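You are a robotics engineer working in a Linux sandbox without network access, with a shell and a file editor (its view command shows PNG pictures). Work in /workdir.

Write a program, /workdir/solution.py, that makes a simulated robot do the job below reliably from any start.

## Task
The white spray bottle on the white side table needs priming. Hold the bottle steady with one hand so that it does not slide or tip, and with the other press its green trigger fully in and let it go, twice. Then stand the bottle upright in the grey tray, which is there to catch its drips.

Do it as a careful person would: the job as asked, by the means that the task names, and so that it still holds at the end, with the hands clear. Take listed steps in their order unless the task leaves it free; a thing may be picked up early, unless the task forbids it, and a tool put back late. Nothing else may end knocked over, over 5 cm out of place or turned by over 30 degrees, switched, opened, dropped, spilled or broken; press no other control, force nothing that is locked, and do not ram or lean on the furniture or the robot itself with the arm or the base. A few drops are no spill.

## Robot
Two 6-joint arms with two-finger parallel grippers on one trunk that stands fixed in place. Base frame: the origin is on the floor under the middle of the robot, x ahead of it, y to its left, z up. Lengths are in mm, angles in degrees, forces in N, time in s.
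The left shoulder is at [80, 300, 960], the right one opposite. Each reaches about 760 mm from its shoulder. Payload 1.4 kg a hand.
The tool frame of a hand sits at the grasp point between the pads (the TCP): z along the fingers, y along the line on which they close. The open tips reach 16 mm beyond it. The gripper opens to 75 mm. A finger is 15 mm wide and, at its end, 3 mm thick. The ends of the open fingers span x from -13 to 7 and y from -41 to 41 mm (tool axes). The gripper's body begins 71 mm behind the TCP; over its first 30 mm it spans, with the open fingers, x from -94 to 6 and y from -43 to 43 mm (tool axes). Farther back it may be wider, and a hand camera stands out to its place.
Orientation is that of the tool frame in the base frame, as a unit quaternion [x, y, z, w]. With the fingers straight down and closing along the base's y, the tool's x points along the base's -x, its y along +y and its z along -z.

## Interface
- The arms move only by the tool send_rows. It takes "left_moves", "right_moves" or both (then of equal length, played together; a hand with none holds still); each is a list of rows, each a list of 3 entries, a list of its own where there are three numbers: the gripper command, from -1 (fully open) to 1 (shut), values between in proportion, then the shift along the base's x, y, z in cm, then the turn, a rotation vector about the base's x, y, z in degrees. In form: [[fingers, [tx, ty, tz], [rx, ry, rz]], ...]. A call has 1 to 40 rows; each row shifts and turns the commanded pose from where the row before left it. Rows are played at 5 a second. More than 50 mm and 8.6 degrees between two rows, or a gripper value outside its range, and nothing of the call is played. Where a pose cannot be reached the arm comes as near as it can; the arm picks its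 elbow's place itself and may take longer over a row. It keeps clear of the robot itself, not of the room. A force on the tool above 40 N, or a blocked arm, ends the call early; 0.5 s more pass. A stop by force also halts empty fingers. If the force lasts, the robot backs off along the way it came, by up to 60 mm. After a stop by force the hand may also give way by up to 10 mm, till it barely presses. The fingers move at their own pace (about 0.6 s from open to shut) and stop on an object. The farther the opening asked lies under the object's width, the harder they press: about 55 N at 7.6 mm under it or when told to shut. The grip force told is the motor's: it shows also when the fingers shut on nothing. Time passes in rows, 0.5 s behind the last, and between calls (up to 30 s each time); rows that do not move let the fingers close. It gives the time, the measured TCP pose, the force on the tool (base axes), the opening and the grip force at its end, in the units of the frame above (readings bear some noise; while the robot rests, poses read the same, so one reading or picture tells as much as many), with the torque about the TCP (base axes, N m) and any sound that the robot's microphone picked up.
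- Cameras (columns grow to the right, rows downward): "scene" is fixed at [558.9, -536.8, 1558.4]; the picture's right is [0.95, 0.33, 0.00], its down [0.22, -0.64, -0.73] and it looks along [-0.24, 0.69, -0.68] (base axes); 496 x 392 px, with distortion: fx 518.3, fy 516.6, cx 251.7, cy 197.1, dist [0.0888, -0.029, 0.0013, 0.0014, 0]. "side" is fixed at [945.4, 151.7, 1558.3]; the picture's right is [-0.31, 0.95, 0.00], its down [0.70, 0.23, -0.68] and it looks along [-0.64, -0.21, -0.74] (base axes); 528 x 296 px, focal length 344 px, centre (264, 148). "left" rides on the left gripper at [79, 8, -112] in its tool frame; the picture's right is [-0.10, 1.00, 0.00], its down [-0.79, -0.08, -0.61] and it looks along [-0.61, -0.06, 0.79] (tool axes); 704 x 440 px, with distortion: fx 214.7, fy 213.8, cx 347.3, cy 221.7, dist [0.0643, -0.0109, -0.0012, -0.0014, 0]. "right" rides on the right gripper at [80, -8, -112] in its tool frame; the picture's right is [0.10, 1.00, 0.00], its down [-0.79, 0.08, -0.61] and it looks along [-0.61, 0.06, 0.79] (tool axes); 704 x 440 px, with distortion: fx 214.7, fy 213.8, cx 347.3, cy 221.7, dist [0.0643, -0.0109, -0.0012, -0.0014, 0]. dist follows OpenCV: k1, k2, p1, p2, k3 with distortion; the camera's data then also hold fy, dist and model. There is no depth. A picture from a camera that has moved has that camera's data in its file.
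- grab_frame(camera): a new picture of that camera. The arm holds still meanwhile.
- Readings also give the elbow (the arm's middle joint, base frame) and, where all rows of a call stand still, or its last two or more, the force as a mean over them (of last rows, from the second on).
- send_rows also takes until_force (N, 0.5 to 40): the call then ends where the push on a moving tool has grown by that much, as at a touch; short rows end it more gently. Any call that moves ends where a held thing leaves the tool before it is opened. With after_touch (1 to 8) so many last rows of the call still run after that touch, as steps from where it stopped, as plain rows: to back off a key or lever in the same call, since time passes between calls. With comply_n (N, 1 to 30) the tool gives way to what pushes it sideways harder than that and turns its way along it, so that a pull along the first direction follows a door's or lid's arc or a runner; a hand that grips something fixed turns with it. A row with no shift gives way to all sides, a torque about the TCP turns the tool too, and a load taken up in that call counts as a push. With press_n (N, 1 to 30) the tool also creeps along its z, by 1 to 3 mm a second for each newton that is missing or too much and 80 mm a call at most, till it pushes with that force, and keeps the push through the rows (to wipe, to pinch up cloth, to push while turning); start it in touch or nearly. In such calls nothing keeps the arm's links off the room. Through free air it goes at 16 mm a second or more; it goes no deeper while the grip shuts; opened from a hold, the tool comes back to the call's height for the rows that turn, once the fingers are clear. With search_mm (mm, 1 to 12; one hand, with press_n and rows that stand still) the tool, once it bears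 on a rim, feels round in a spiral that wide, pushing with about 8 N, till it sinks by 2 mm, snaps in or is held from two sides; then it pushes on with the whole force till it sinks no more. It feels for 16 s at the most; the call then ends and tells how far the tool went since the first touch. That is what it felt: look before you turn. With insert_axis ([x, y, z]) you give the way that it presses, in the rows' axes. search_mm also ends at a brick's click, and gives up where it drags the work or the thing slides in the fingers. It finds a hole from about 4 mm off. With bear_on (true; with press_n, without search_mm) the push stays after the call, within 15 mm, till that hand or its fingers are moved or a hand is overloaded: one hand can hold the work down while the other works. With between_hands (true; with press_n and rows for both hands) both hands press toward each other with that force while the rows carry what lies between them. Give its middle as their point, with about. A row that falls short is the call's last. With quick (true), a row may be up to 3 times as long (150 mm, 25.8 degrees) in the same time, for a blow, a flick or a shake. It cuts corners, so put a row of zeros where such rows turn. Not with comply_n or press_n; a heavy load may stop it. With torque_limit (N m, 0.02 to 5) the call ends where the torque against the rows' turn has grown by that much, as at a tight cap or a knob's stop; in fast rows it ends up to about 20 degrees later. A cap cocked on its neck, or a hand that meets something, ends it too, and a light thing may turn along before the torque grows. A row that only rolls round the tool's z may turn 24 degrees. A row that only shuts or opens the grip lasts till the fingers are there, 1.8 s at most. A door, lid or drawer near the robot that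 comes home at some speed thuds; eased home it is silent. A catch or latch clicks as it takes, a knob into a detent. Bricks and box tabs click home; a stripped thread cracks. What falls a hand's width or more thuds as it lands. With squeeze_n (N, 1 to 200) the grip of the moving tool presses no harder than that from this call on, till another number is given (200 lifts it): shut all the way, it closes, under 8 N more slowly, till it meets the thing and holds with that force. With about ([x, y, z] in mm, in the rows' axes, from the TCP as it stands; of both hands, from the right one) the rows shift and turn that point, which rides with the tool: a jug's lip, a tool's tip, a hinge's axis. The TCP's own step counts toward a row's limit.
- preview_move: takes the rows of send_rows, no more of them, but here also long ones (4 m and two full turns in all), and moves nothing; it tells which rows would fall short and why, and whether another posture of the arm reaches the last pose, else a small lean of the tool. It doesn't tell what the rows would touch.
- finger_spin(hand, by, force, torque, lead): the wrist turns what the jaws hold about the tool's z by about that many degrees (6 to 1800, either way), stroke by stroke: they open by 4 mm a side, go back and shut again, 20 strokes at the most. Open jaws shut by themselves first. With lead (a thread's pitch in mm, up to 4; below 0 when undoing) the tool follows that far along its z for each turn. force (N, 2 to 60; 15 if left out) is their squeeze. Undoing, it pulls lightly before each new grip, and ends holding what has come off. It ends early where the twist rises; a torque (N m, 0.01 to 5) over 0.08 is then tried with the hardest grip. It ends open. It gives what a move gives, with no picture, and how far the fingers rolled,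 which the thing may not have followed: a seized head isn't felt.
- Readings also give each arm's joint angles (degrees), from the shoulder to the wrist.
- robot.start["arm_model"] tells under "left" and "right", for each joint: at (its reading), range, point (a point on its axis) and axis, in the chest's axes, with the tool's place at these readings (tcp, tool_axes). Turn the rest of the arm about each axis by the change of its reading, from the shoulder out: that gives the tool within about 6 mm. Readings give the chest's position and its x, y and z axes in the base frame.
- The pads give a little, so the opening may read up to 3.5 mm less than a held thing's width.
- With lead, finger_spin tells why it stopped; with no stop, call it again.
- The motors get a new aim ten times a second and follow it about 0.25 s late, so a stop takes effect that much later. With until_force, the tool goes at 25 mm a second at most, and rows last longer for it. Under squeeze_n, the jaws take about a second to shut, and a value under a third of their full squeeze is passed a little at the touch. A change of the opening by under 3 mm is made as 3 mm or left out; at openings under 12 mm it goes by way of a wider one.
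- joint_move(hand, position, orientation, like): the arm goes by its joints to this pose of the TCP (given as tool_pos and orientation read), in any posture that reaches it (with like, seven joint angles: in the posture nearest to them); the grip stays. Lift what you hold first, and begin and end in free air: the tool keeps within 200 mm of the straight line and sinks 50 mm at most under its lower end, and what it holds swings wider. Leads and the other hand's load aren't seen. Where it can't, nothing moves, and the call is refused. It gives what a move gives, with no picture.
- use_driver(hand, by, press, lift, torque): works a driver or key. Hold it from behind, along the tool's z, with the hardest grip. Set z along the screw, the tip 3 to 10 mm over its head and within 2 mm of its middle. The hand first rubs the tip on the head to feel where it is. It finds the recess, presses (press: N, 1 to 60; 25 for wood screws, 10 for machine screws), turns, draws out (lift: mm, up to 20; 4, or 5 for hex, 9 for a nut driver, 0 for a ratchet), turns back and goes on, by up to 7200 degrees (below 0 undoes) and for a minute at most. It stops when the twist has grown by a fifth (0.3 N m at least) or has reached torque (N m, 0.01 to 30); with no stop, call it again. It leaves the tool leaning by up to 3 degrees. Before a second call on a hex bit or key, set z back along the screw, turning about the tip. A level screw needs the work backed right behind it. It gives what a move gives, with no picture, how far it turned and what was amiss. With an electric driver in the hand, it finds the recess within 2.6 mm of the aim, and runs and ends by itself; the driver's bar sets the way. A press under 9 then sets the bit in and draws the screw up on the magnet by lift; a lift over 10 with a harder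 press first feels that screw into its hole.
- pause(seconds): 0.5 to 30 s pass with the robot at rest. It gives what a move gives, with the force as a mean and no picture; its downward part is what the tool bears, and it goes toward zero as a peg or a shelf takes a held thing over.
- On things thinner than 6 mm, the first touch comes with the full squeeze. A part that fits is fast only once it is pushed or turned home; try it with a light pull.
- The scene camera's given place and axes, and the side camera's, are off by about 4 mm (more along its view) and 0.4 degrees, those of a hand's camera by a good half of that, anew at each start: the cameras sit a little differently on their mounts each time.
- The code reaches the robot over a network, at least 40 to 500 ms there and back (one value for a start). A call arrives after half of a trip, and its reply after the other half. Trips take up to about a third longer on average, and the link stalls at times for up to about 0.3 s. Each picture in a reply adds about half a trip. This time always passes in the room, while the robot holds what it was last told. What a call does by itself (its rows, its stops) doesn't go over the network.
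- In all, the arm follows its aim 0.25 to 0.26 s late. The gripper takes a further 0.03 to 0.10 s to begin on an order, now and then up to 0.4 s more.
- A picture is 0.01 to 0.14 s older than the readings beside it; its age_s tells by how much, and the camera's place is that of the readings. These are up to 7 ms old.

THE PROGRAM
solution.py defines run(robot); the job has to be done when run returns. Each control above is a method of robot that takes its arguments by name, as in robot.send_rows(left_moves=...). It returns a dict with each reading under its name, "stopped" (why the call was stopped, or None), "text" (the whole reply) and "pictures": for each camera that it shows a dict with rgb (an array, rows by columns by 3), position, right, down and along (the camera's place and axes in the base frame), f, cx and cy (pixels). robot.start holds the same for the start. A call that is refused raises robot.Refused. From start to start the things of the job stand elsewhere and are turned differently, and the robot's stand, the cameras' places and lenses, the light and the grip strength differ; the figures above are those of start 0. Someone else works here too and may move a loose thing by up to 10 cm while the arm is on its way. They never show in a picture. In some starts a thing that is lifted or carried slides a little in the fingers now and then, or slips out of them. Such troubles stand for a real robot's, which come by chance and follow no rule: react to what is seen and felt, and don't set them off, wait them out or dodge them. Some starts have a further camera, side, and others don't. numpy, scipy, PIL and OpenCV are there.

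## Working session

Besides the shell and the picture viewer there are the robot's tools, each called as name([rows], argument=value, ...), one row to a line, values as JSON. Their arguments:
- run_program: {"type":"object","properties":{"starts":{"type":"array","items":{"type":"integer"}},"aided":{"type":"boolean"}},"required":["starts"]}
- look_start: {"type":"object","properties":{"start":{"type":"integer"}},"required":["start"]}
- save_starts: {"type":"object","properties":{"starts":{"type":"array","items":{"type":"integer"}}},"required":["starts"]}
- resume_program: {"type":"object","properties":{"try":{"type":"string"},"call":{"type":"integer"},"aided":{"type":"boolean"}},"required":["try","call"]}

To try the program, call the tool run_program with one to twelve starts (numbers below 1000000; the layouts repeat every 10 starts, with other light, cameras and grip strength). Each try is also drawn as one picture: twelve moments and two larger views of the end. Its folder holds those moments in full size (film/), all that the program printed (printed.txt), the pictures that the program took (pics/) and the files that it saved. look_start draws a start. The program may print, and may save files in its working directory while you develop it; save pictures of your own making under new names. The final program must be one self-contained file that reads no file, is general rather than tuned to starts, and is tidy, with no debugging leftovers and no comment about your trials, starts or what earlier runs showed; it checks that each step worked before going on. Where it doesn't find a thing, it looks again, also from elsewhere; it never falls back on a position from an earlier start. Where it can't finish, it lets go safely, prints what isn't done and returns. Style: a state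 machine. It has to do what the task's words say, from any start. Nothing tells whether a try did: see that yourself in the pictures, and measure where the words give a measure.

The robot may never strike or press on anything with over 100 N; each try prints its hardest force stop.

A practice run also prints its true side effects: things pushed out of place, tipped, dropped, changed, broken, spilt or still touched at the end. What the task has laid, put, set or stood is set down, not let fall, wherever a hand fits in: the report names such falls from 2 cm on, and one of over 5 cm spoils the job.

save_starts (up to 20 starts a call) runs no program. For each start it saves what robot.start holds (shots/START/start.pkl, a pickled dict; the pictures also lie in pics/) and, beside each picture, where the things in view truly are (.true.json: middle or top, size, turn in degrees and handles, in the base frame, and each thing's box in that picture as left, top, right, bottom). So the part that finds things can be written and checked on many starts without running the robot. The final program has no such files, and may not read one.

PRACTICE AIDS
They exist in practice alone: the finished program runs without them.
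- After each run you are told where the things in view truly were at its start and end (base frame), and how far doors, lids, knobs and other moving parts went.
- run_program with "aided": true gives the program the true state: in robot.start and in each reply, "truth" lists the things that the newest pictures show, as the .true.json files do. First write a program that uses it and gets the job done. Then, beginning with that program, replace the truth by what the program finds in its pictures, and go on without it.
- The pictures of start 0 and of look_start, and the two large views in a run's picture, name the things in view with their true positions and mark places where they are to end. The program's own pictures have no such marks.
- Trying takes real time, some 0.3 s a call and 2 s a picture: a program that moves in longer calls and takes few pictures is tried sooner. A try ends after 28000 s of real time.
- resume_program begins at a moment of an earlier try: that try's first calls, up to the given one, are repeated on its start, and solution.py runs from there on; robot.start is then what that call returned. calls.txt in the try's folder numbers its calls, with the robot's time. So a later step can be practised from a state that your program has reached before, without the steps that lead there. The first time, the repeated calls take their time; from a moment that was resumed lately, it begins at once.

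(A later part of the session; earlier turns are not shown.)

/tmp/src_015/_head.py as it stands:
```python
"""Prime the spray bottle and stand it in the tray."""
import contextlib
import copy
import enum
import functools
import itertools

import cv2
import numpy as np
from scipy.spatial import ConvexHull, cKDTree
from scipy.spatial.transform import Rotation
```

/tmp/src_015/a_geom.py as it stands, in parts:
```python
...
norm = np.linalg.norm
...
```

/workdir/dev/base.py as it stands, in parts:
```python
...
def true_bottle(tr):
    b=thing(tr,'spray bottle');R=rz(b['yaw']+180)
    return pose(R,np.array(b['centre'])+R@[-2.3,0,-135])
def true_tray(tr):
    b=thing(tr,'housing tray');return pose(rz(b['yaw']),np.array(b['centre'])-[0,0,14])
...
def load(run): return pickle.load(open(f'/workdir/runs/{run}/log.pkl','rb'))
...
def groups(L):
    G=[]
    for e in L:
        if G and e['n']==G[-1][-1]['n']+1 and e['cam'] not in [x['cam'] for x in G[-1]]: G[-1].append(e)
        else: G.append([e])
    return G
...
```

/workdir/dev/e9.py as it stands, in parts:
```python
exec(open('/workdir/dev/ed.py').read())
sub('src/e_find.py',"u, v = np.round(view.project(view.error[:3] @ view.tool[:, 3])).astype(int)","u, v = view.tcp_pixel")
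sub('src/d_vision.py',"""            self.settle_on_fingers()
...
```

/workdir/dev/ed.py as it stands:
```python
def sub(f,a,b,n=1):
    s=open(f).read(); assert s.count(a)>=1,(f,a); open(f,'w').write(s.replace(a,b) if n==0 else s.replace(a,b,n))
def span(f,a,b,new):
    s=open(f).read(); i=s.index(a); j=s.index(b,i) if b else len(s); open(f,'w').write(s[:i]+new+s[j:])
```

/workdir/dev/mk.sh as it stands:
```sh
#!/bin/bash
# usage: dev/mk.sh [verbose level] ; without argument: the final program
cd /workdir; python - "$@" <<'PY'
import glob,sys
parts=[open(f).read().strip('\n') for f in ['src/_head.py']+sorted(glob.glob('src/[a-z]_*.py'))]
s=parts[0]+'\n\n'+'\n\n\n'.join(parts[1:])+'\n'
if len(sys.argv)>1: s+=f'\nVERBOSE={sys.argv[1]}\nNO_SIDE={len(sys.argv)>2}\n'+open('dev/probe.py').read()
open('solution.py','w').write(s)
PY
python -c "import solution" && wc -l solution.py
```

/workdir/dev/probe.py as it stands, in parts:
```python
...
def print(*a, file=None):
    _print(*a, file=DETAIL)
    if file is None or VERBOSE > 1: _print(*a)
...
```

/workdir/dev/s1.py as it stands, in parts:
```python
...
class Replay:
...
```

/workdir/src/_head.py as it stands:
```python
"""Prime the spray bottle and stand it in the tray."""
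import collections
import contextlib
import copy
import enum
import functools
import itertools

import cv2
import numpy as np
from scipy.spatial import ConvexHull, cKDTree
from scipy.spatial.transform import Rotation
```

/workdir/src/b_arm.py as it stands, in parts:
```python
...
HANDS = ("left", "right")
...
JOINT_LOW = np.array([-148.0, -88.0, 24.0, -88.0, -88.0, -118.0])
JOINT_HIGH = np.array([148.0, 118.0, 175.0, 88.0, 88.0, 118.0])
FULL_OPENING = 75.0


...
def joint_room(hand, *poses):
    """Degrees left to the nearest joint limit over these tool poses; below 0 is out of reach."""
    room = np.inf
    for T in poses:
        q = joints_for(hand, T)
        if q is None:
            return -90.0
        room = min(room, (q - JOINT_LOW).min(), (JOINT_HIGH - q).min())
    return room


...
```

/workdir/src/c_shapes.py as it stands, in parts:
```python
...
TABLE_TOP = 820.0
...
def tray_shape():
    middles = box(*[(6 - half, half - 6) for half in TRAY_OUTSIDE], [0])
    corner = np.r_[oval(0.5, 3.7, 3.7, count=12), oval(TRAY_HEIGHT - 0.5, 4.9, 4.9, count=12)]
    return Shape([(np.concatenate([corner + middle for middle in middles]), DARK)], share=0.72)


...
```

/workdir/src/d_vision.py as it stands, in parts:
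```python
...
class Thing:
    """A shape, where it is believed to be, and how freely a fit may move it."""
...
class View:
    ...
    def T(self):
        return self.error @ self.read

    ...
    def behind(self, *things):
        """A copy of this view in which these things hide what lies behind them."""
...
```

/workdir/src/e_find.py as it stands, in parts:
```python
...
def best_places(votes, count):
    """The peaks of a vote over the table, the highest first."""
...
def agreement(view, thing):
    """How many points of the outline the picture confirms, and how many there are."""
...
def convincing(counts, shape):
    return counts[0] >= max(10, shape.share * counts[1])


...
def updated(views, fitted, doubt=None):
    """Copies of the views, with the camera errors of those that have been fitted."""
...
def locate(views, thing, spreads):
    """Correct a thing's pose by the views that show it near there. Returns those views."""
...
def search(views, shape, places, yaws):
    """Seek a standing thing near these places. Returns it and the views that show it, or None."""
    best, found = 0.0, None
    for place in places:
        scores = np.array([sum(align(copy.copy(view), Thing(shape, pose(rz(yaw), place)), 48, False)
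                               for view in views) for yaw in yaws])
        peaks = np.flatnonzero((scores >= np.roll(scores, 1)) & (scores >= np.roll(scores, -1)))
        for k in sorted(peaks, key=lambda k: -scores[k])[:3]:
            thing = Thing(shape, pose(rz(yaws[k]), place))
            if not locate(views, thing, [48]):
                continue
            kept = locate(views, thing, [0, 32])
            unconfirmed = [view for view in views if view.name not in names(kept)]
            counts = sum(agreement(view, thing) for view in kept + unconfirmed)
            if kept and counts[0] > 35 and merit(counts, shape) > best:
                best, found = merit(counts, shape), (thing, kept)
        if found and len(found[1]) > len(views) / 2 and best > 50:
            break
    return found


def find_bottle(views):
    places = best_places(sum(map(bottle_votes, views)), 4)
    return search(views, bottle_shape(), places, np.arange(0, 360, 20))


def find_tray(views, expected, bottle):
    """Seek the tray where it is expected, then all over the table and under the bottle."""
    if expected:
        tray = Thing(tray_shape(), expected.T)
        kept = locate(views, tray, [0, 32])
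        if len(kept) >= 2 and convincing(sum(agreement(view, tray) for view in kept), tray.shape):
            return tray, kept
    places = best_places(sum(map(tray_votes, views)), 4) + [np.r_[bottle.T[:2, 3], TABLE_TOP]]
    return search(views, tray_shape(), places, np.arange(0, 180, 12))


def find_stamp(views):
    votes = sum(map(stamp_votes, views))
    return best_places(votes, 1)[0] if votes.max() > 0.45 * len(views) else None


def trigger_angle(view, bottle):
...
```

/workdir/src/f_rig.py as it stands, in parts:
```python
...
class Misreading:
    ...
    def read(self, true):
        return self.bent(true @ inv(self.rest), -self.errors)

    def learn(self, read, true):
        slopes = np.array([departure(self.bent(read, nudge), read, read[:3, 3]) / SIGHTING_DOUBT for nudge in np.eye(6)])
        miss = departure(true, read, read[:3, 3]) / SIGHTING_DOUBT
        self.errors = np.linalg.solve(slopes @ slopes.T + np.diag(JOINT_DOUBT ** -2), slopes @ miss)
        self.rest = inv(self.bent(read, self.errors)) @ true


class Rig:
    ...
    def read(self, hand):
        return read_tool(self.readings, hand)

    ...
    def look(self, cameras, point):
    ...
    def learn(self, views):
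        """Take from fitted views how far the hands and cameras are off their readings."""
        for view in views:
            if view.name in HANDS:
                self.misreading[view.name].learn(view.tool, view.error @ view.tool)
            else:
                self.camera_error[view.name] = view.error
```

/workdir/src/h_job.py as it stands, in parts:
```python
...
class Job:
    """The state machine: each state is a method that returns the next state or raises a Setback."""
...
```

```bash
cd /workdir; python - <<'E'
exec(open('dev/ed.py').read())
sub('src/b_arm.py','FULL_OPENING = 75.0\n','STRETCH_MARGIN = np.array([0.0, 0.0, 16.0, 0.0, 0.0, 0.0])  # a nearly straight elbow has little reach in reserve\nFULL_OPENING = 75.0\n')
sub('src/b_arm.py','(q - JOINT_LOW).min()','(q - JOINT_LOW - STRETCH_MARGIN).min()')
sub('src/e_find.py','"""Seek a standing thing near these places. Returns it and the views that show it, or None."""','"""Seek a standing thing near these places. Returns it and the two or more views that show it, or None."""')
sub('src/e_find.py','if kept and counts[0] > 35 and merit','if len(kept) >= 2 and counts[0] > 35 and merit')
span('src/e_find.py','def find_tray','def find_stamp','''def find_tray(views, expected, bottle):
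    """Seek the tray where it is expected, then all over the table and under the bottle."""
    unmoved = None
    if expected:
        tray = Thing(tray_shape(), expected.T)
        kept = locate(views, tray, [0, 32])
        counts = sum((agreement(view, tray) for view in kept), np.zeros(2))
        if convincing(counts, tray.shape) and (len(kept) >= 2 or counts[0] > 35):
            unmoved = tray, kept
    if unmoved and len(unmoved[1]) >= 2:
        return unmoved
    places = best_places(sum(map(tray_votes, views)), 4) + [np.r_[bottle.T[:2, 3], TABLE_TOP]]
    return search(views, tray_shape(), places, np.arange(0, 180, 12)) or unmoved


''')
E
cat > dev/s4.py <<'E'
"""replay surveys and watches: how many views show tray/bottle"""
exec(open('/workdir/dev/s1.py').read().split("if __name__")[0])
noside=sys.argv[1]=='1'
for run in sys.argv[2:]:
    L=load(run);out=run
    for g in groups(L):
        e=g[0]
        if e['state']!='survey' or len(g)<3: continue
        if noside: g=[x for x in g if x['cam']!='side']
        R=Replay();J=Job(R);J.rig.readings=e['r'];J.rig.camera_error=dict(e['camerr'])
        for h in HANDS: J.rig.misreading[h].learn(J.rig.read(h),J.rig.read(h)@e['offset'][h])
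        R.g={x['cam']:x for x in g}
        views=J.rig.look(list(R.g),np.array([560,0,TABLE_TOP]))
        tr=sum([x['truth'] or [] for x in g],[])
        f=find_bottle(views)
        if not f: out+=f' | #{e["n"]} NO BOTTLE';continue
        b,kept=f;views=[v.behind(b) for v in updated(views,kept)]
        t=find_tray(views,e['tray'] is not None and Thing(tray_shape(),e['tray']) or None,b)
        out+=f' | {len(kept)}/{len(t[1]) if t else "NO TRAY"}'
        if t and tr: out+=f' e{norm((b.T-true_bottle(tr))[:2,3]):.0f},{norm((t[0].T-true_tray(tr))[:2,3]):.0f}'
    print(out,flush=True)
E
python dev/s4.py 1 $(ls runs | grep 024_) > /tmp/a1 & python dev/s4.py 1 $(ls runs | grep 025_) > /tmp/a2; wait; cat /tmp/a1 /tmp/a2
```

```text
024_start20 | 3/3 e3,3 | 3/3 e2,2 | 3/3 e1,2 | 3/3 e2,3 | 3/3 e3,2 | 3/3 e2,1 | 2/2 e1,2
024_start21 | 3/2 e3,5 | 3/2 e1,3 | 3/2 e2,4 | 3/2 e1,2
025_start30 | 3/3 e8,6 | 3/3 e7,7 | 3/3 e5,5 | 3/3 e6,4
025_start31 | 3/2 e7,6 | 3/2 e6,6 | 3/2 e6,5 | 3/2 e7,5Traceback (most recent call last):
  File "/workdir/dev/s4.py", line 20, in <module>
    if t and tr: out+=f' e{norm((b.T-true_bottle(tr))[:2,3]):.0f},{norm((t[0].T-true_tray(tr))[:2,3]):.0f}'
                                                                                ~~~~~~~~~^^^^
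  File "<string>", line 10, in true_tray
  File "<string>", line 5, in thing
IndexError: list index out of range
Traceback (most recent call last):
  File "/workdir/dev/s4.py", line 20, in <module>
    if t and tr: out+=f' e{norm((b.T-true_bottle(tr))[:2,3]):.0f},{norm((t[0].T-true_tray(tr))[:2,3]):.0f}'
                                                                                ~~~~~~~~~^^^^
  File "<string>", line 10, in true_tray
  File "<string>", line 5, in thing
IndexError: list index out of range
```

```bash
cd /workdir; sed -i "s/if t and tr: out/if t and {'housing tray','spray bottle'}<={x['name'] for x in tr if 'centre' in x}: out/" dev/s4.py; python dev/s4.py 1 $(ls runs | grep 024_) > /tmp/a1 & python dev/s4.py 1 $(ls runs | grep 025_) > /tmp/a2; wait; cat /tmp/a1 /tmp/a2
```

```text
024_start20 | 3/3 e3,3 | 3/3 e2,2 | 3/3 e1,2 | 3/3 e2,3 | 3/3 e3,2 | 3/3 e2,1 | 2/2 e1,2
024_start21 | 3/2 e3,5 | 3/2 e1,3 | 3/2 e2,4 | 3/2 e1,2
024_start22 | 2/2 | 2/2 | 3/3
024_start23 | 2/3 | 2/3 | 3/3 | 3/3
024_start24 | 3/3 e3,4 | 3/3 | 3/3 | 3/3 e7,5
024_start25 | 3/3 | 3/3 | 3/3
024_start26 | 2/3 | 2/3 | 3/3 | 2/3 | 3/2 | 3/3 | 3/3 | 3/3
024_start27 | 3/3 e4,2 | 3/3 e4,5 | 3/3 e3,4 | 3/3 e5,5 | 3/3 e4,4 | 3/3 e5,5
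024_start28 | 3/3 | 3/3 | 3/3 | 3/3
024_start29 | 2/2 | 2/2 | 3/2
025_start30 | 3/3 e8,6 | 3/3 e7,7 | 3/3 e5,5 | 3/3 e6,4
025_start31 | 3/2 e7,6 | 3/2 e6,6 | 3/2 e6,5 | 3/2 e7,5
025_start32 | 3/2 | 3/2 | 3/3
025_start33 | 3/3 | 3/3 | 3/3 | 3/3
025_start34 | 3/3 | 3/3 | 3/3 | 3/3 | 3/3 | 3/3
025_start35 | 2/3 | 2/3 | 2/3 | 3/3 | 3/3
025_start36 | 3/3 | 3/3 | 3/3 | 3/3 | 3/3 | 3/3 | 3/3
025_start37 | 3/3 e3,4 | 3/3 e4,4 | 3/3 e3,3 | 3/3 e3,8
025_start38 | 3/3 | 3/3 | 3/3
025_start39 | 3/3 | 3/3 | 3/3 | 3/2
```

```bash
cd /workdir; dev/mk.sh 1
```

```text
1690 solution.py
```

run_program(starts=[40,41,42,43,44,45,46,47,48,49])

```text
start 40: the program ran to its end; ended at 384 s after 240 calls; force stops 0; side effects: none; picture: runs/026_start40/film.png
truly, at the start (base frame, mm): spray bottle middle [418.0, -116.0, 955.0], turned -151.0 degrees; spray bottle trigger middle [450.0, -98.0, 1045.0], turned to -0.0 degrees (shut 0.0, open 20.0); housing tray top [575.0, 103.0, 823.0], turned -50.0 degrees; rubber stamp middle [621.0, 240.0, 859.0], turned -90.0 degrees; housing tray middle [575.0, 103.0, 834.0], turned -50.0 degrees; workpiece pallet middle [582.0, 590.0, 823.0], turned -90.0 degrees
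truly, at the end (base frame, mm): spray bottle middle [580.0, 102.0, 958.0], turned 131.0 degrees; spray bottle trigger middle [604.0, 74.0, 1048.0], turned to -0.0 degrees (shut 0.0, open 20.0); housing tray top [575.0, 103.0, 823.0], turned -50.0 degrees; rubber stamp middle [621.0, 240.0, 859.0], turned -90.0 degrees; housing tray middle [575.0, 103.0, 834.0], turned -50.0 degrees
truly, parts that move: spray bottle trigger turns from 0 (shut) to 20 (open) degrees: -0 at the start, -0 to 20 on the way, -0 at the end
#8 plan right az0/p30/w23 az-110/p-0/w30
#64 plan right az0/p20/w30 (array([ 413.9, -122.3,  820. ]), -2)
#128 plan left az0/p20/w30 (array([574.9,  93.5, 821.6]), -50)
Done: the bottle is primed and stands in the tray.
cpu 81 pictures 104 setbacks 0

start 41: the program ran to its end; ended at 338 s after 274 calls; force stops 0; side effects: none; picture: runs/026_start41/film.png
truly, at the start (base frame, mm): spray bottle middle [396.0, -133.0, 955.0], turned 163.0 degrees; spray bottle trigger middle [432.0, -143.0, 1045.0], turned to -0.0 degrees (shut 0.0, open 20.0); housing tray top [436.0, 220.0, 823.0], turned -90.0 degrees; housing tray middle [436.0, 220.0, 834.0], turned -90.0 degrees; rubber stamp middle [586.0, 240.0, 859.0], turned -90.0 degrees; workpiece pallet middle [532.0, 590.0, 823.0], turned -90.0 degrees
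truly, at the end (base frame, mm): spray bottle middle [439.0, 223.0, 958.0], turned -91.0 degrees; spray bottle trigger middle [439.0, 259.0, 1048.0], turned to -0.0 degrees (shut 0.0, open 20.0); housing tray top [436.0, 220.0, 823.0], turned -90.0 degrees; housing tray middle [436.0, 220.0, 834.0], turned -90.0 degrees; rubber stamp middle [586.0, 240.0, 859.0], turned -90.0 degrees
truly, parts that move: spray bottle trigger turns from 0 (shut) to 20 (open) degrees: -0 at the start, -0 to 20 on the way, -0 at the end
#8 plan right az0/p20/w30 (array([ 394. , -133.2,  820. ]), 58)
#99 plan right az0/p30/w56 az-110/p-0/w30
#157 plan right az0/p10/w30 (array([434.4, 219.9, 821.6]), 90)
Done: the bottle is primed and stands in the tray.
cpu 113 pictures 125 setbacks 0

start 42: the program ran to its end; ended at 360 s after 210 calls; force stops 0; side effects: none; picture: runs/026_start42/film.png
truly, at the start (base frame, mm): spray bottle middle [541.0, -108.0, 955.0], turned -169.0 degrees; spray bottle trigger middle [577.0, -100.0, 1045.0], turned to -0.0 degrees (shut 0.0, open 20.0); housing tray top [692.0, 35.0, 823.0], turned 34.0 degrees; rubber stamp middle [718.0, 204.0, 859.0], turned -90.0 degrees; housing tray middle [692.0, 35.0, 834.0], turned 34.0 degrees; workpiece pallet middle [632.0, 640.0, 823.0], turned -90.0 degrees
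truly, at the end (base frame, mm): spray bottle middle [697.0, 39.0, 958.0], turned -145.0 degrees; spray bottle trigger middle [727.0, 60.0, 1048.0], turned to -0.0 degrees (shut 0.0, open 20.0); housing tray top [692.0, 35.0, 823.0], turned 34.0 degrees
truly, parts that move: spray bottle trigger turns from 0 (shut) to 20 (open) degrees: -0 at the start, -0 to 20 on the way, -0 at the end
#8 plan right az0/p20/w23 az-95/p-8/w30
PRESS: the left arm stopped (stopped in row 3 (left hand): the held thing left the tool; the commanded pose is now the measured one)
#62 plan right az0/p15/w56 az-95/p-4/w30
#118 plan right az0/p-0/w30 (array([689.8,  40.6, 822.5]), 34)
Done: the bottle is primed and stands in the tray.
cpu 72 pictures 84 setbacks 1

start 43: the program ran to its end; ended at 329 s after 240 calls; force stops 0; side effects: none; picture: runs/026_start43/film.png
truly, at the start (base frame, mm): spray bottle middle [478.0, 0.0, 955.0], turned 54.0 degrees; spray bottle trigger middle [456.0, -30.0, 1045.0], turned to -0.0 degrees (shut 0.0, open 20.0); housing tray top [711.0, 109.0, 823.0], turned -31.0 degrees; rubber stamp middle [718.0, 337.0, 859.0], turned -90.0 degrees; housing tray middle [711.0, 109.0, 834.0], turned -31.0 degrees; workpiece pallet middle [632.0, 640.0, 823.0], turned -90.0 degrees
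truly, at the end (base frame, mm): spray bottle middle [717.0, 122.0, 958.0], turned -31.0 degrees; spray bottle trigger middle [685.0, 141.0, 1048.0], turned to -0.0 degrees (shut 0.0, open 20.0); housing tray top [711.0, 109.0, 823.0], turned -31.0 degrees
truly, parts that move: spray bottle trigger turns from 0 (shut) to 20 (open) degrees: -0 at the start, -0 to 20 on the way, -0 at the end
#8 plan right az180/p38/w23 az110/p-0/w30
#65 plan right az180/p-0/w30 (array([551.6,  31.6, 820. ]), -172)
#136 plan left az180/p-0/w30 (array([713.9, 106.3, 821.9]), 148)
Done: the bottle is primed and stands in the tray.
cpu 84 pictures 106 setbacks 0

start 44: the program ran to its end; ended at 280 s after 200 calls; force stops 0; side effects: none; picture: runs/026_start44/film.png
truly, at the start (base frame, mm): spray bottle middle [418.0, -95.0, 955.0], turned 154.0 degrees; spray bottle trigger middle [451.0, -111.0, 1045.0], turned to -0.0 degrees (shut 0.0, open 20.0); housing tray top [585.0, 37.0, 823.0], turned 108.0 degrees; rubber stamp middle [592.0, 190.0, 859.0], turned -90.0 degrees; workpiece pallet middle [582.0, 540.0, 823.0], turned -90.0 degrees; housing tray middle [585.0, 37.0, 834.0], turned 108.0 degrees
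truly, at the end (base frame, mm): spray bottle middle [589.0, 33.0, 958.0], turned 108.0 degrees; spray bottle trigger middle [601.0, -2.0, 1048.0], turned to -0.0 degrees (shut 0.0, open 20.0); housing tray top [585.0, 37.0, 823.0], turned 108.0 degrees; rubber stamp middle [592.0, 190.0, 859.0], turned -90.0 degrees
truly, parts that move: spray bottle trigger turns from 0 (shut) to 20 (open) degrees: -0 at the start, -0 to 20 on the way, -0 at the end
#8 plan left az0/p30/w56 az95/p-0/w30
#62 plan left az0/p10/w30 (array([583.7,  38.1, 822.8]), -72)
LIFT: the bottle has slipped in the left hand
#100 plan left az0/p10/w30 (array([583.9,  38.7, 822.8]), -72)
Done: the bottle is primed and stands in the tray.
cpu 73 pictures 80 setbacks 1

start 45: the program ran to its end; ended at 188 s after 145 calls; force stops 0; side effects: none; picture: runs/026_start45/film.png
truly, at the start (base frame, mm): spray bottle middle [444.0, -97.0, 955.0], turned 53.0 degrees; spray bottle trigger middle [422.0, -126.0, 1045.0], turned to -0.0 degrees (shut 0.0, open 20.0); housing tray top [601.0, -83.0, 823.0], turned 42.0 degrees; housing tray middle [601.0, -83.0, 834.0], turned 42.0 degrees; rubber stamp middle [668.0, 152.0, 859.0], turned -90.0 degrees; workpiece pallet middle [582.0, 590.0, 823.0], turned -90.0 degrees
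truly, at the end (base frame, mm): spray bottle middle [606.0, -93.0, 958.0], turned 41.0 degrees; spray bottle trigger middle [578.0, -117.0, 1048.0], turned to -0.0 degrees (shut 0.0, open 20.0); housing tray top [601.0, -83.0, 823.0], turned 42.0 degrees
truly, parts that move: spray bottle trigger turns from 0 (shut) to 20 (open) degrees: -0 at the start, -0 to 20 on the way, -0 at the end
#8 plan right az180/p38/w23 az110/p-0/w30
#65 plan right az180/p8/w30 (array([601. , -83.3, 822.9]), -137)
Done: the bottle is primed and stands in the tray.
cpu 49 pictures 64 setbacks 0

start 46: the program ran to its end; ended at 359 s after 257 calls; force stops 0; side effects: none; picture: runs/026_start46/film.png
truly, at the start (base frame, mm): spray bottle middle [419.0, -94.0, 955.0], turned 41.0 degrees; spray bottle trigger middle [392.0, -118.0, 1045.0], turned to -0.0 degrees (shut 0.0, open 20.0); housing tray top [671.0, 127.0, 823.0], turned 92.0 degrees; rubber stamp middle [714.0, 240.0, 859.0], turned -90.0 degrees; housing tray middle [671.0, 127.0, 834.0], turned 92.0 degrees; workpiece pallet middle [582.0, 590.0, 823.0], turned -90.0 degrees
truly, at the end (base frame, mm): spray bottle middle [672.0, 128.0, 958.0], turned -66.0 degrees; spray bottle trigger middle [658.0, 162.0, 1048.0], turned to -0.0 degrees (shut 0.0, open 20.0); housing tray top [671.0, 127.0, 823.0], turned 92.0 degrees
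truly, parts that move: spray bottle trigger turns from 0 (shut) to 20 (open) degrees: -0 at the start, -0 to 20 on the way, -0 at the end
#8 plan right az180/p38/w23 az110/p-0/w30
#61 plan right az180/p8/w30 (array([500.3, -24.8, 820. ]), 176)
#133 plan left az180/p-0/w30 (array([675.3, 126. , 823.3]), 114)
Done: the bottle is primed and stands in the tray.
cpu 88 pictures 116 setbacks 0

start 47: the program ran to its end; ended at 363 s after 246 calls; force stops 0; side effects: none; picture: runs/026_start47/film.png
truly, at the start (base frame, mm): spray bottle middle [358.0, -114.0, 955.0], turned 165.0 degrees; spray bottle trigger middle [394.0, -123.0, 1045.0], turned to -0.0 degrees (shut 0.0, open 20.0); housing tray top [440.0, 47.0, 823.0], turned 154.0 degrees; rubber stamp middle [583.0, 190.0, 859.0], turned -90.0 degrees; housing tray middle [440.0, 47.0, 834.0], turned 154.0 degrees; workpiece pallet middle [532.0, 540.0, 823.0], turned -90.0 degrees; cylinder housing middle [698.0, 606.0, 825.0], turned -90.0 degrees
truly, at the end (base frame, mm): spray bottle middle [445.0, 46.0, 958.0], turned 155.0 degrees; spray bottle trigger middle [479.0, 31.0, 1048.0], turned to -0.0 degrees (shut 0.0, open 20.0); housing tray top [440.0, 47.0, 823.0], turned 154.0 degrees; housing tray middle [440.0, 47.0, 834.0], turned 154.0 degrees; rubber stamp middle [583.0, 190.0, 859.0], turned -90.0 degrees
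truly, parts that move: spray bottle trigger turns from 0 (shut) to 20 (open) degrees: -0 at the start, -0 to 20 on the way, -0 at the end
#8 plan left az0/p30/w30 (array([ 352.3, -113.5,  820. ]), -46)
PICK: the left hand doesn't see the bottle where it stood
#18 plan left az0/p20/w30 (array([ 352.7, -113.5,  820. ]), -46)
#84 plan left az0/p30/w56 az105/p8/w30
#152 plan left az0/p20/w30 (array([441. ,  44.8, 821.3]), -26)
Done: the bottle is primed and stands in the tray.
cpu 134 pictures 112 setbacks 1

start 48: the program ran to its end; ended at 447 s after 344 calls; force stops 0; side effects: none; picture: runs/026_start48/film.png
truly, at the start (base frame, mm): spray bottle middle [415.0, -46.0, 955.0], turned 160.0 degrees; spray bottle trigger middle [450.0, -58.0, 1045.0], turned to -0.0 degrees (shut 0.0, open 20.0); housing tray top [627.0, -29.0, 823.0], turned 59.0 degrees; rubber stamp middle [618.0, 145.0, 859.0], turned -90.0 degrees; workpiece pallet middle [532.0, 590.0, 823.0], turned -90.0 degrees; housing tray middle [627.0, -29.0, 834.0], turned 59.0 degrees
truly, at the end (base frame, mm): spray bottle middle [631.0, -26.0, 958.0], turned -125.0 degrees; spray bottle trigger middle [652.0, 4.0, 1048.0], turned to -0.0 degrees (shut 0.0, open 20.0); housing tray top [627.0, -29.0, 823.0], turned 59.0 degrees; rubber stamp middle [618.0, 145.0, 859.0], turned -90.0 degrees
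truly, parts that move: spray bottle trigger turns from 0 (shut) to 20 (open) degrees: -0 at the start, -0 to 20 on the way, -0 at the end
#8 plan left az0/p30/w56 az95/p-0/w30
#61 plan left az0/p10/w30 (array([484.9, -33.4, 820. ]), -5)
CARRY: the bottle has slipped in the left hand
#104 plan right az0/p10/w30 (array([635. , -22.5, 822.8]), 59)
AIM: the right arm doesn't reach that far
CARRY: the right arm doesn't follow
#267 plan right az0/p-0/w30 (array([634.5, -25.9, 823. ]), 60)
Done: the bottle is primed and stands in the tray.
cpu 119 pictures 155 setbacks 3

start 49: the program ran to its end; ended at 389 s after 254 calls; force stops 0; side effects: none; picture: runs/026_start49/film.png
truly, at the start (base frame, mm): spray bottle middle [476.0, -34.0, 955.0], turned 13.0 degrees; spray bottle trigger middle [440.0, -42.0, 1045.0], turned to -0.0 degrees (shut 0.0, open 20.0); housing tray top [702.0, -47.0, 823.0], turned 49.0 degrees; workpiece pallet middle [582.0, 540.0, 823.0], turned -90.0 degrees; rubber stamp middle [719.0, 190.0, 859.0], turned -90.0 degrees; housing tray middle [702.0, -47.0, 834.0], turned 49.0 degrees
truly, at the end (base frame, mm): spray bottle middle [703.0, -49.0, 958.0], turned 42.0 degrees; spray bottle trigger middle [675.0, -73.0, 1048.0], turned to -0.0 degrees (shut 0.0, open 20.0); housing tray top [702.0, -47.0, 823.0], turned 49.0 degrees
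truly, parts that move: spray bottle trigger turns from 0 (shut) to 20 (open) degrees: -0 at the start, -0 to 20 on the way, -0 at the end
#8 plan right az180/p38/w23 az110/p-0/w30
#71 plan right az180/p-0/w30 (array([704.3, -41.4, 823. ]), -138)
LIFT: the bottle has slipped in the right hand
#117 plan right az180/p-0/w30 (array([704.2, -41.1, 822.9]), -138)
LIFT: the bottle has slipped in the right hand
#150 plan right az180/p-0/w30 (array([704.5, -41. , 823. ]), -138)
Done: the bottle is primed and stands in the tray.
cpu 93 pictures 102 setbacks 2
```

```bash
cd /workdir; sed -n '1,200p' runs/026_start42/detail.txt | grep -n "" | sed -n '8,45p' | cut -c1-200; echo; tail -22 runs/026_start43/detail.txt | cut -c1-200; echo; tail -20 runs/026_start45/detail.txt | cut -c1-200
```

```text
8:#24 47s hold B [ 540.  -104.9  820. ] 12 t0.0 | r [-0.7 -0.4  0.8] [ 0.1  0.  -0.1] w23.9 f51.0
9:#28 57s   sight l dq [-0.  -0.2 -0.2  3.1 -3.   0.5] [-2.9  0.8  5.8] B [ 539.1 -105.2  820. ] 12 t0.0 | r [-1.1 -0.5  1.9] [0.6 0.  0.1] w23.9 f50.7
10:#32 63s   close l dq [-0.1 -0.2 -0.2  3.6 -3.   1.1] B [ 539.1 -105.2  820. ] 12 t0.0 | r [-1.1 -0.5  1.9] [0.6 0.  0.1] w23.9 f51.1 | l [  2.6   2.  -73.6] [ 0.2  0.2 -0.1] w75.0 f0.0
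11:#37 70s   close l dq [-0.1 -0.2 -0.2  3.8 -2.9  1.2] B [ 539.1 -105.2  820. ] 12 t0.0 | r [-1.2 -0.6  2. ] [0.6 0.  0.1] w23.9 f51.7 | l [  3.8   2.3 -41.2] [-0.1  0.1 -0.1] w75.0 f0.2
12:#40 74s   close l dq [-0.2 -0.2 -0.2  3.9 -2.7  1.2] B [ 539.1 -105.2  820. ] 12 t0.0 | r [-1.2 -0.6  2. ] [0.6 0.  0.1] w23.9 f51.1 | l [ 0.1 -1.3  0.8] [ 0.3 -0.  -0.1] w75.0 f0.0
13:#40 74s reach_trigger B [ 539.1 -105.2  820. ] 12 t0.0 | r [-1.2 -0.6  2. ] [0.6 0.  0.1] w23.9 f51.1 | l [ 0.1 -1.3  0.8] [ 0.3 -0.  -0.1] w75.0 f0.0
14:   angle 20.0
15:#42 78s press B [ 539.1 -105.2  820. ] 12 t0.0 | r [-1.5 -1.8  2.1] [ 1.  -0.2  0.2] w23.9 f51.2 | l [ 6.4 -9.6  2.7] [ 1.1  0.6 -3.4] w40.3 f20.0
16:#45 82s   close l dq [-0.2 -0.3 -0.2  3.9 -2.6  1.3] B [ 539.1 -105.2  820. ] 12 t0.0 | r [-1.3 -1.1  2. ] [ 0.8 -0.1  0. ] w23.9 f51.0 | l [-0.2 -1.4  1.3] [ 0.2 -0.   0.2] w75.0 f0.0
17:   angle 0.0
18:#46 82s let_go B [ 539.1 -105.2  820. ] 12 t0.0 | r [-1.3 -1.1  2. ] [ 0.8 -0.1  0. ] w23.9 f51.0 | l [-0.2 -1.4  1.3] [ 0.2 -0.   0.2] w75.0 f0.0
19:PRESS: the left arm stopped (stopped in row 3 (left hand): the held thing left the tool; the commanded pose is now the measured one)
20:#48 88s recover B [ 539.1 -105.2  820. ] 12 t0.0 | r [-2.3 -4.3  2.3] [ 1.5 -0.4  0.4] w23.9 f51.2 | l [  7.4 -11.9   2.5] [ 1.3  0.7 -3.9] w38.1 f0.0
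21:#58 119s withdraw B [ 539.1 -105.2  820. ] 12 t0.0
22:#62 119s survey B [ 542.5 -106.   819.8] 11 t0.0
23:#62 plan right az0/p15/w56 az-95/p-4/w30
24:   tray [690.7  40. ] 34 stamp [718. 208. 820.]
25:#66 136s   sight r dq [-0.6  1.   0.6 -0.4 -0.7  2. ] [ 7.4 -2.2 10.8] B [ 541.9 -105.1  819.9] 11 t0.0
26:#69 142s   close r dq [-0.6  1.1  0.1  0.1 -0.8  2. ] B [ 541.9 -105.1  819.9] 11 t0.0 | r [ -4.    2.9 -73.4] [0.  0.1 0.1] w75.0 f0.1
27:#72 146s   close r dq [-0.6  0.9 -0.1  0.6 -0.7  2.2] B [ 541.9 -105.1  819.9] 11 t0.0 | r [ -3.   -0.3 -40.8] [-0.2  0.1  0.2] w75.0 f0.0
28:#76 151s   close r dq [-0.6  0.8 -0.3  1.1 -1.   2.4] B [ 541.9 -105.1  819.9] 11 t0.0 | r [-1.6  1.3  0.5] [-0.3  0.5 -0.1] w75.0 f0.1
29:#78 155s hold B [ 541.9 -105.1  819.9] 11 t0.0 | r [-0.8 -2.1 -0.3] [0.4 0.1 0. ] w55.1 f50.9
30:#82 164s   sight l dq [ 0.1 -0.1  0.1  2.7 -2.7  0.5] [-2.4 -1.2  2.8] B [ 541.1 -105.6  819.8] 10 t0.0 | r [-1.1 -1.9  0.5] [0.  0.2 0. ] w55.1 f51.5
31:#87 171s   close l dq [-0.3 -0.3 -0.1  3.5 -2.8  0.9] B [ 541.1 -105.6  819.8] 10 t0.0 | r [-1.1 -1.9  0.5] [0.  0.2 0. ] w55.1 f51.2 | l [  0.4  -0.1 -68.2] [ 0.4  0.2 -0.2] w75.0 f0.1
32:#90 174s   close l dq [-0.3 -0.2 -0.2  3.5 -2.5  0.9] B [ 541.1 -105.6  819.8] 10 t0.0 | r [-1.1 -1.9  0.5] [0.  0.2 0. ] w55.1 f51.1 | l [  1.    1.9 -41.3] [ 0.5 -0.  -0.1] w75.0 f0.0
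33:#92 178s   close l dq [-0.2 -0.1 -0.2  3.4 -2.2  0.9] B [ 541.1 -105.6  819.8] 10 t0.0 | r [-1.1 -1.9  0.5] [0.  0.2 0. ] w55.1 f51.2 | l [ 2.7  0.7 -0.6] [ 0.2 -0.  -0.3] w75.0 f0.1
34:#96 183s reach_trigger B [ 541.1 -105.6  819.8] 10 t0.0 | r [-1.1 -1.9  0.5] [0.  0.2 0. ] w55.1 f51.1 | l [3.7 0.3 0.1] [-0.3 -0.1 -0.1] w75.0 f0.1
35:   angle 20.0
36:#98 185s press B [ 541.1 -105.6  819.8] 10 t0.0 | r [-1.2 -2.3  0.7] [-0.1 -0.   0.1] w55.1 f51.1 | l [  5.  -11.1   0.6] [ 1.3  0.8 -3.2] w40.3 f25.3
37:#103 192s   close l dq [-0.2 -0.  -0.2  3.5 -2.   0.7] B [ 541.1 -105.6  819.8] 10 t0.0 | r [-1.3 -2.1  0.7] [-0.   0.  -0.1] w55.1 f51.3 | l [-0.3  0.9  0.3] [ 0.3 -0.2  0.1] w75.0 f0.0
38:   angle 0.0
39:#104 192s let_go B [ 541.1 -105.6  819.8] 10 t0.0 | r [-1.3 -2.1  0.7] [-0.   0.  -0.1] w55.1 f51.3 | l [-0.3  0.9  0.3] [ 0.3 -0.2  0.1] w75.0 f0.0
40:#114 226s withdraw B [ 541.1 -105.6  819.8] 10 t0.0
41:#118 226s survey B [ 542.2 -104.8  819.9] 11 t0.0
42:#118 plan right az0/p-0/w30 (array([689.8,  40.6, 822.5]), 34)
43:   tray [689.8  40.6] 34 stamp [718. 208. 820.]
44:#123 250s   sight r dq [-0.6  0.2 -0.6  5.9 -1.6  3.5] [-9.9 -5.5  6.5] B [ 541.9 -104.1  819.8] 10 t0.0
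45:#126 256s   close r dq [-0.4  0.3 -0.2  4.9 -1.7  3.4] B [ 541.9 -104.1  819.8] 10 t0.0 | r [  4.5   4.5 -75.3] [-0.1 -1.   0.2] w66.0 f0.0

#195 286s   bring [703.   85.6 861. ] B [703.4  85.6 861.4] 154 t0.2 | l [ 0.9  1.9 -1.1] [1.  0.1 0.1] w32.5 f55.9
#196 286s   slid! B [703.4  85.6 861.4] 154 t0.2 | l [ 0.9  1.9 -1.1] [1.  0.1 0.1] w32.5 f55.9
#196 286s carry B [703.4  85.6 861.4] 154 t0.2 | l [ 0.9  1.9 -1.1] [1.  0.1 0.1] w32.5 f55.9
#200 286s   watch tray [712.7 105.7] 148 F[-10.8, 3.7, -10.6] B [700.7  82.6 861.4] 153 t1.4 | l [ 3.   0.6 -2.1] [ 0.6  0.4 -0.1] w32.5 f55.9
#200 286s take_aim B [700.7  82.6 861.4] 153 t1.4 | l [ 3.   0.6 -2.1] [ 0.6  0.4 -0.1] w32.5 f55.9
#201 290s   bring [711.  102.6 861. ] B [710.2 103.3 860.9] 149 t0.2 | l [ 3.   0.6 -2.1] [ 0.6  0.4 -0.1] w32.5 f55.9
#203 292s   bring [712.4 106.  861. ] B [712.9 104.2 861.7] 148 t0.2 | l [ 3.   0.6 -2.1] [ 0.6  0.4 -0.1] w32.5 f56.2
#204 292s carry B [712.9 104.2 861.7] 148 t0.2 | l [ 3.   0.6 -2.1] [ 0.6  0.4 -0.1] w32.5 f56.2
#208 292s   watch tray [715.3 110.3] 148 F[-7.6, 0.7, -6.2] B [709.7  98.5 863.8] 148 t0.1 | l [ 3.5  0.6 -2.6] [ 0.7  0.7 -0.2] w32.5 f56.2
#210 297s   bring [715.  110.6 861. ] B [715.7 110.7 862.3] 148 t0.2 | l [ 3.5  0.6 -2.6] [ 0.7  0.7 -0.2] w32.5 f55.7
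#210 297s take_aim B [715.7 110.7 862.3] 148 t0.2 | l [ 3.5  0.6 -2.6] [ 0.7  0.7 -0.2] w32.5 f55.7
#214 297s   watch tray [716.  111.7] 149 F[-1.9, -0.2, -7.4] B [714.  109.2 862.2] 149 t0.2 | l [ 3.8  0.8 -3.1] [ 0.6  0.6 -0.1] w32.5 f55.7
#214 297s take_aim B [714.  109.2 862.2] 149 t0.2 | l [ 3.8  0.8 -3.1] [ 0.6  0.6 -0.1] w32.5 f55.7
#216 302s   bring [716.  111.7 848.9] B [714.7 112.3 848.2] 148 t0.1 | l [ 3.8  0.8 -3.1] [ 0.6  0.6 -0.1] w32.5 f56.5
#220 305s   bring [716.  111.7 833.9] B [714.5 112.3 832.9] 148 t0.2 | l [ 3.8  0.8 -3.1] [ 0.6  0.6 -0.1] w32.5 f55.5
#223 308s   bring [716.  111.7 818.9] B [717.3 111.9 822.9] 148 t0.4 | l [ 3.8  0.8 -3.1] [ 0.6  0.6 -0.1] w32.5 f56.6
#231 312s   watch tray [717.2 112.6] 149 F[0.2, -0.8, -0.1] B [718.2 113.  823.1] 148 t0.7 | l [ 2.9  1.2 -2.5] [ 0.7  0.6 -0.2] w32.5 f55.9
#231 312s lower B [718.2 113.  823.1] 148 t0.7 | l [ 2.9  1.2 -2.5] [ 0.7  0.6 -0.2] w32.5 f55.9
#236 327s withdraw B [718.2 113.  823.1] 148 t0.7
#240 327s survey B [722.3 118.9 819.8] 149 t0.0
Done: the bottle is primed and stands in the tray.
cpu 84 pictures 106 setbacks 0

#101 148s   bring [528.  -89.6 861. ] B [528.1 -89.6 862.4] -132 t0.3 | r [0.9 1.6 3.7] [-0.2 -0.6 -0.5] w32.6 f53.5
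#103 150s   bring [546.1 -88.2 861. ] B [544.9 -85.9 859.9] -133 t0.2 | r [0.9 1.6 3.7] [-0.2 -0.6 -0.5] w32.6 f52.8
#105 151s   bring [564.  -86.8 861. ] B [566.1 -85.6 863.4] -134 t0.6 | r [0.9 1.6 3.7] [-0.2 -0.6 -0.5] w32.6 f52.8
#107 152s   bring [581.5 -85.6 861. ] B [581.4 -85.1 860.6] -136 t0.1 | r [0.9 1.6 3.7] [-0.2 -0.6 -0.5] w32.6 f52.9
#109 153s   bring [598.8 -84.5 861. ] B [599.8 -83.2 862.6] -137 t0.3 | r [0.9 1.6 3.7] [-0.2 -0.6 -0.5] w32.6 f52.7
#110 153s carry B [599.8 -83.2 862.6] -137 t0.3 | r [0.9 1.6 3.7] [-0.2 -0.6 -0.5] w32.6 f52.7
#114 153s   watch tray [599.8 -84. ] 43 F[-9.2, -1.6, -9.6] B [597.7 -81.3 856.2] -137 t0.6 | r [ 0.7 -0.4  2.1] [-0.6 -0.5 -0.1] w32.6 f52.7
#115 156s   bring [599.7 -84.  861. ] B [599.  -83.3 860.8] -137 t0.2 | r [ 0.7 -0.4  2.1] [-0.6 -0.5 -0.1] w32.6 f53.1
#115 156s take_aim B [599.  -83.3 860.8] -137 t0.2 | r [ 0.7 -0.4  2.1] [-0.6 -0.5 -0.1] w32.6 f53.1
#119 156s   watch tray [599.4 -83.8] 42 F[-7.2, -1.8, -8.7] B [597.2 -80.5 860.6] -137 t1.7 | r [0.3 2.5 3.1] [-0.5 -0.1 -1.8] w32.6 f53.1
#119 156s take_aim B [597.2 -80.5 860.6] -137 t1.7 | r [0.3 2.5 3.1] [-0.5 -0.1 -1.8] w32.6 f53.1
#122 160s   bring [599.4 -83.8 849.8] B [598.  -85.2 848.4] -139 t0.2 | r [0.3 2.5 3.1] [-0.5 -0.1 -1.8] w32.6 f53.5
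#125 163s   bring [599.4 -83.8 834.8] B [599.4 -85.2 832.7] -138 t0.4 | r [0.3 2.5 3.1] [-0.5 -0.1 -1.8] w32.6 f53.3
#127 164s   bring [599.4 -83.8 819.8] B [603.2 -82.2 824.8] -138 t1.1 | r [0.3 2.5 3.1] [-0.5 -0.1 -1.8] w32.6 f53.2
#135 168s   watch tray [598.6 -84.2] 42 F[0.9, 0.0, -0.4] B [604.6 -88.4 825.7] -139 t2.7 | r [ 1.  -0.5  1.8] [-0.5 -0.5 -0. ] w32.6 f53.1
#135 168s lower B [604.6 -88.4 825.7] -139 t2.7 | r [ 1.  -0.5  1.8] [-0.5 -0.5 -0. ] w32.6 f53.1
#140 182s withdraw B [604.6 -88.4 825.7] -139 t2.7
#145 187s survey B [607.7 -91.1 820.2] -138 t0.0
Done: the bottle is primed and stands in the tray.
cpu 49 pictures 64 setbacks 0
```

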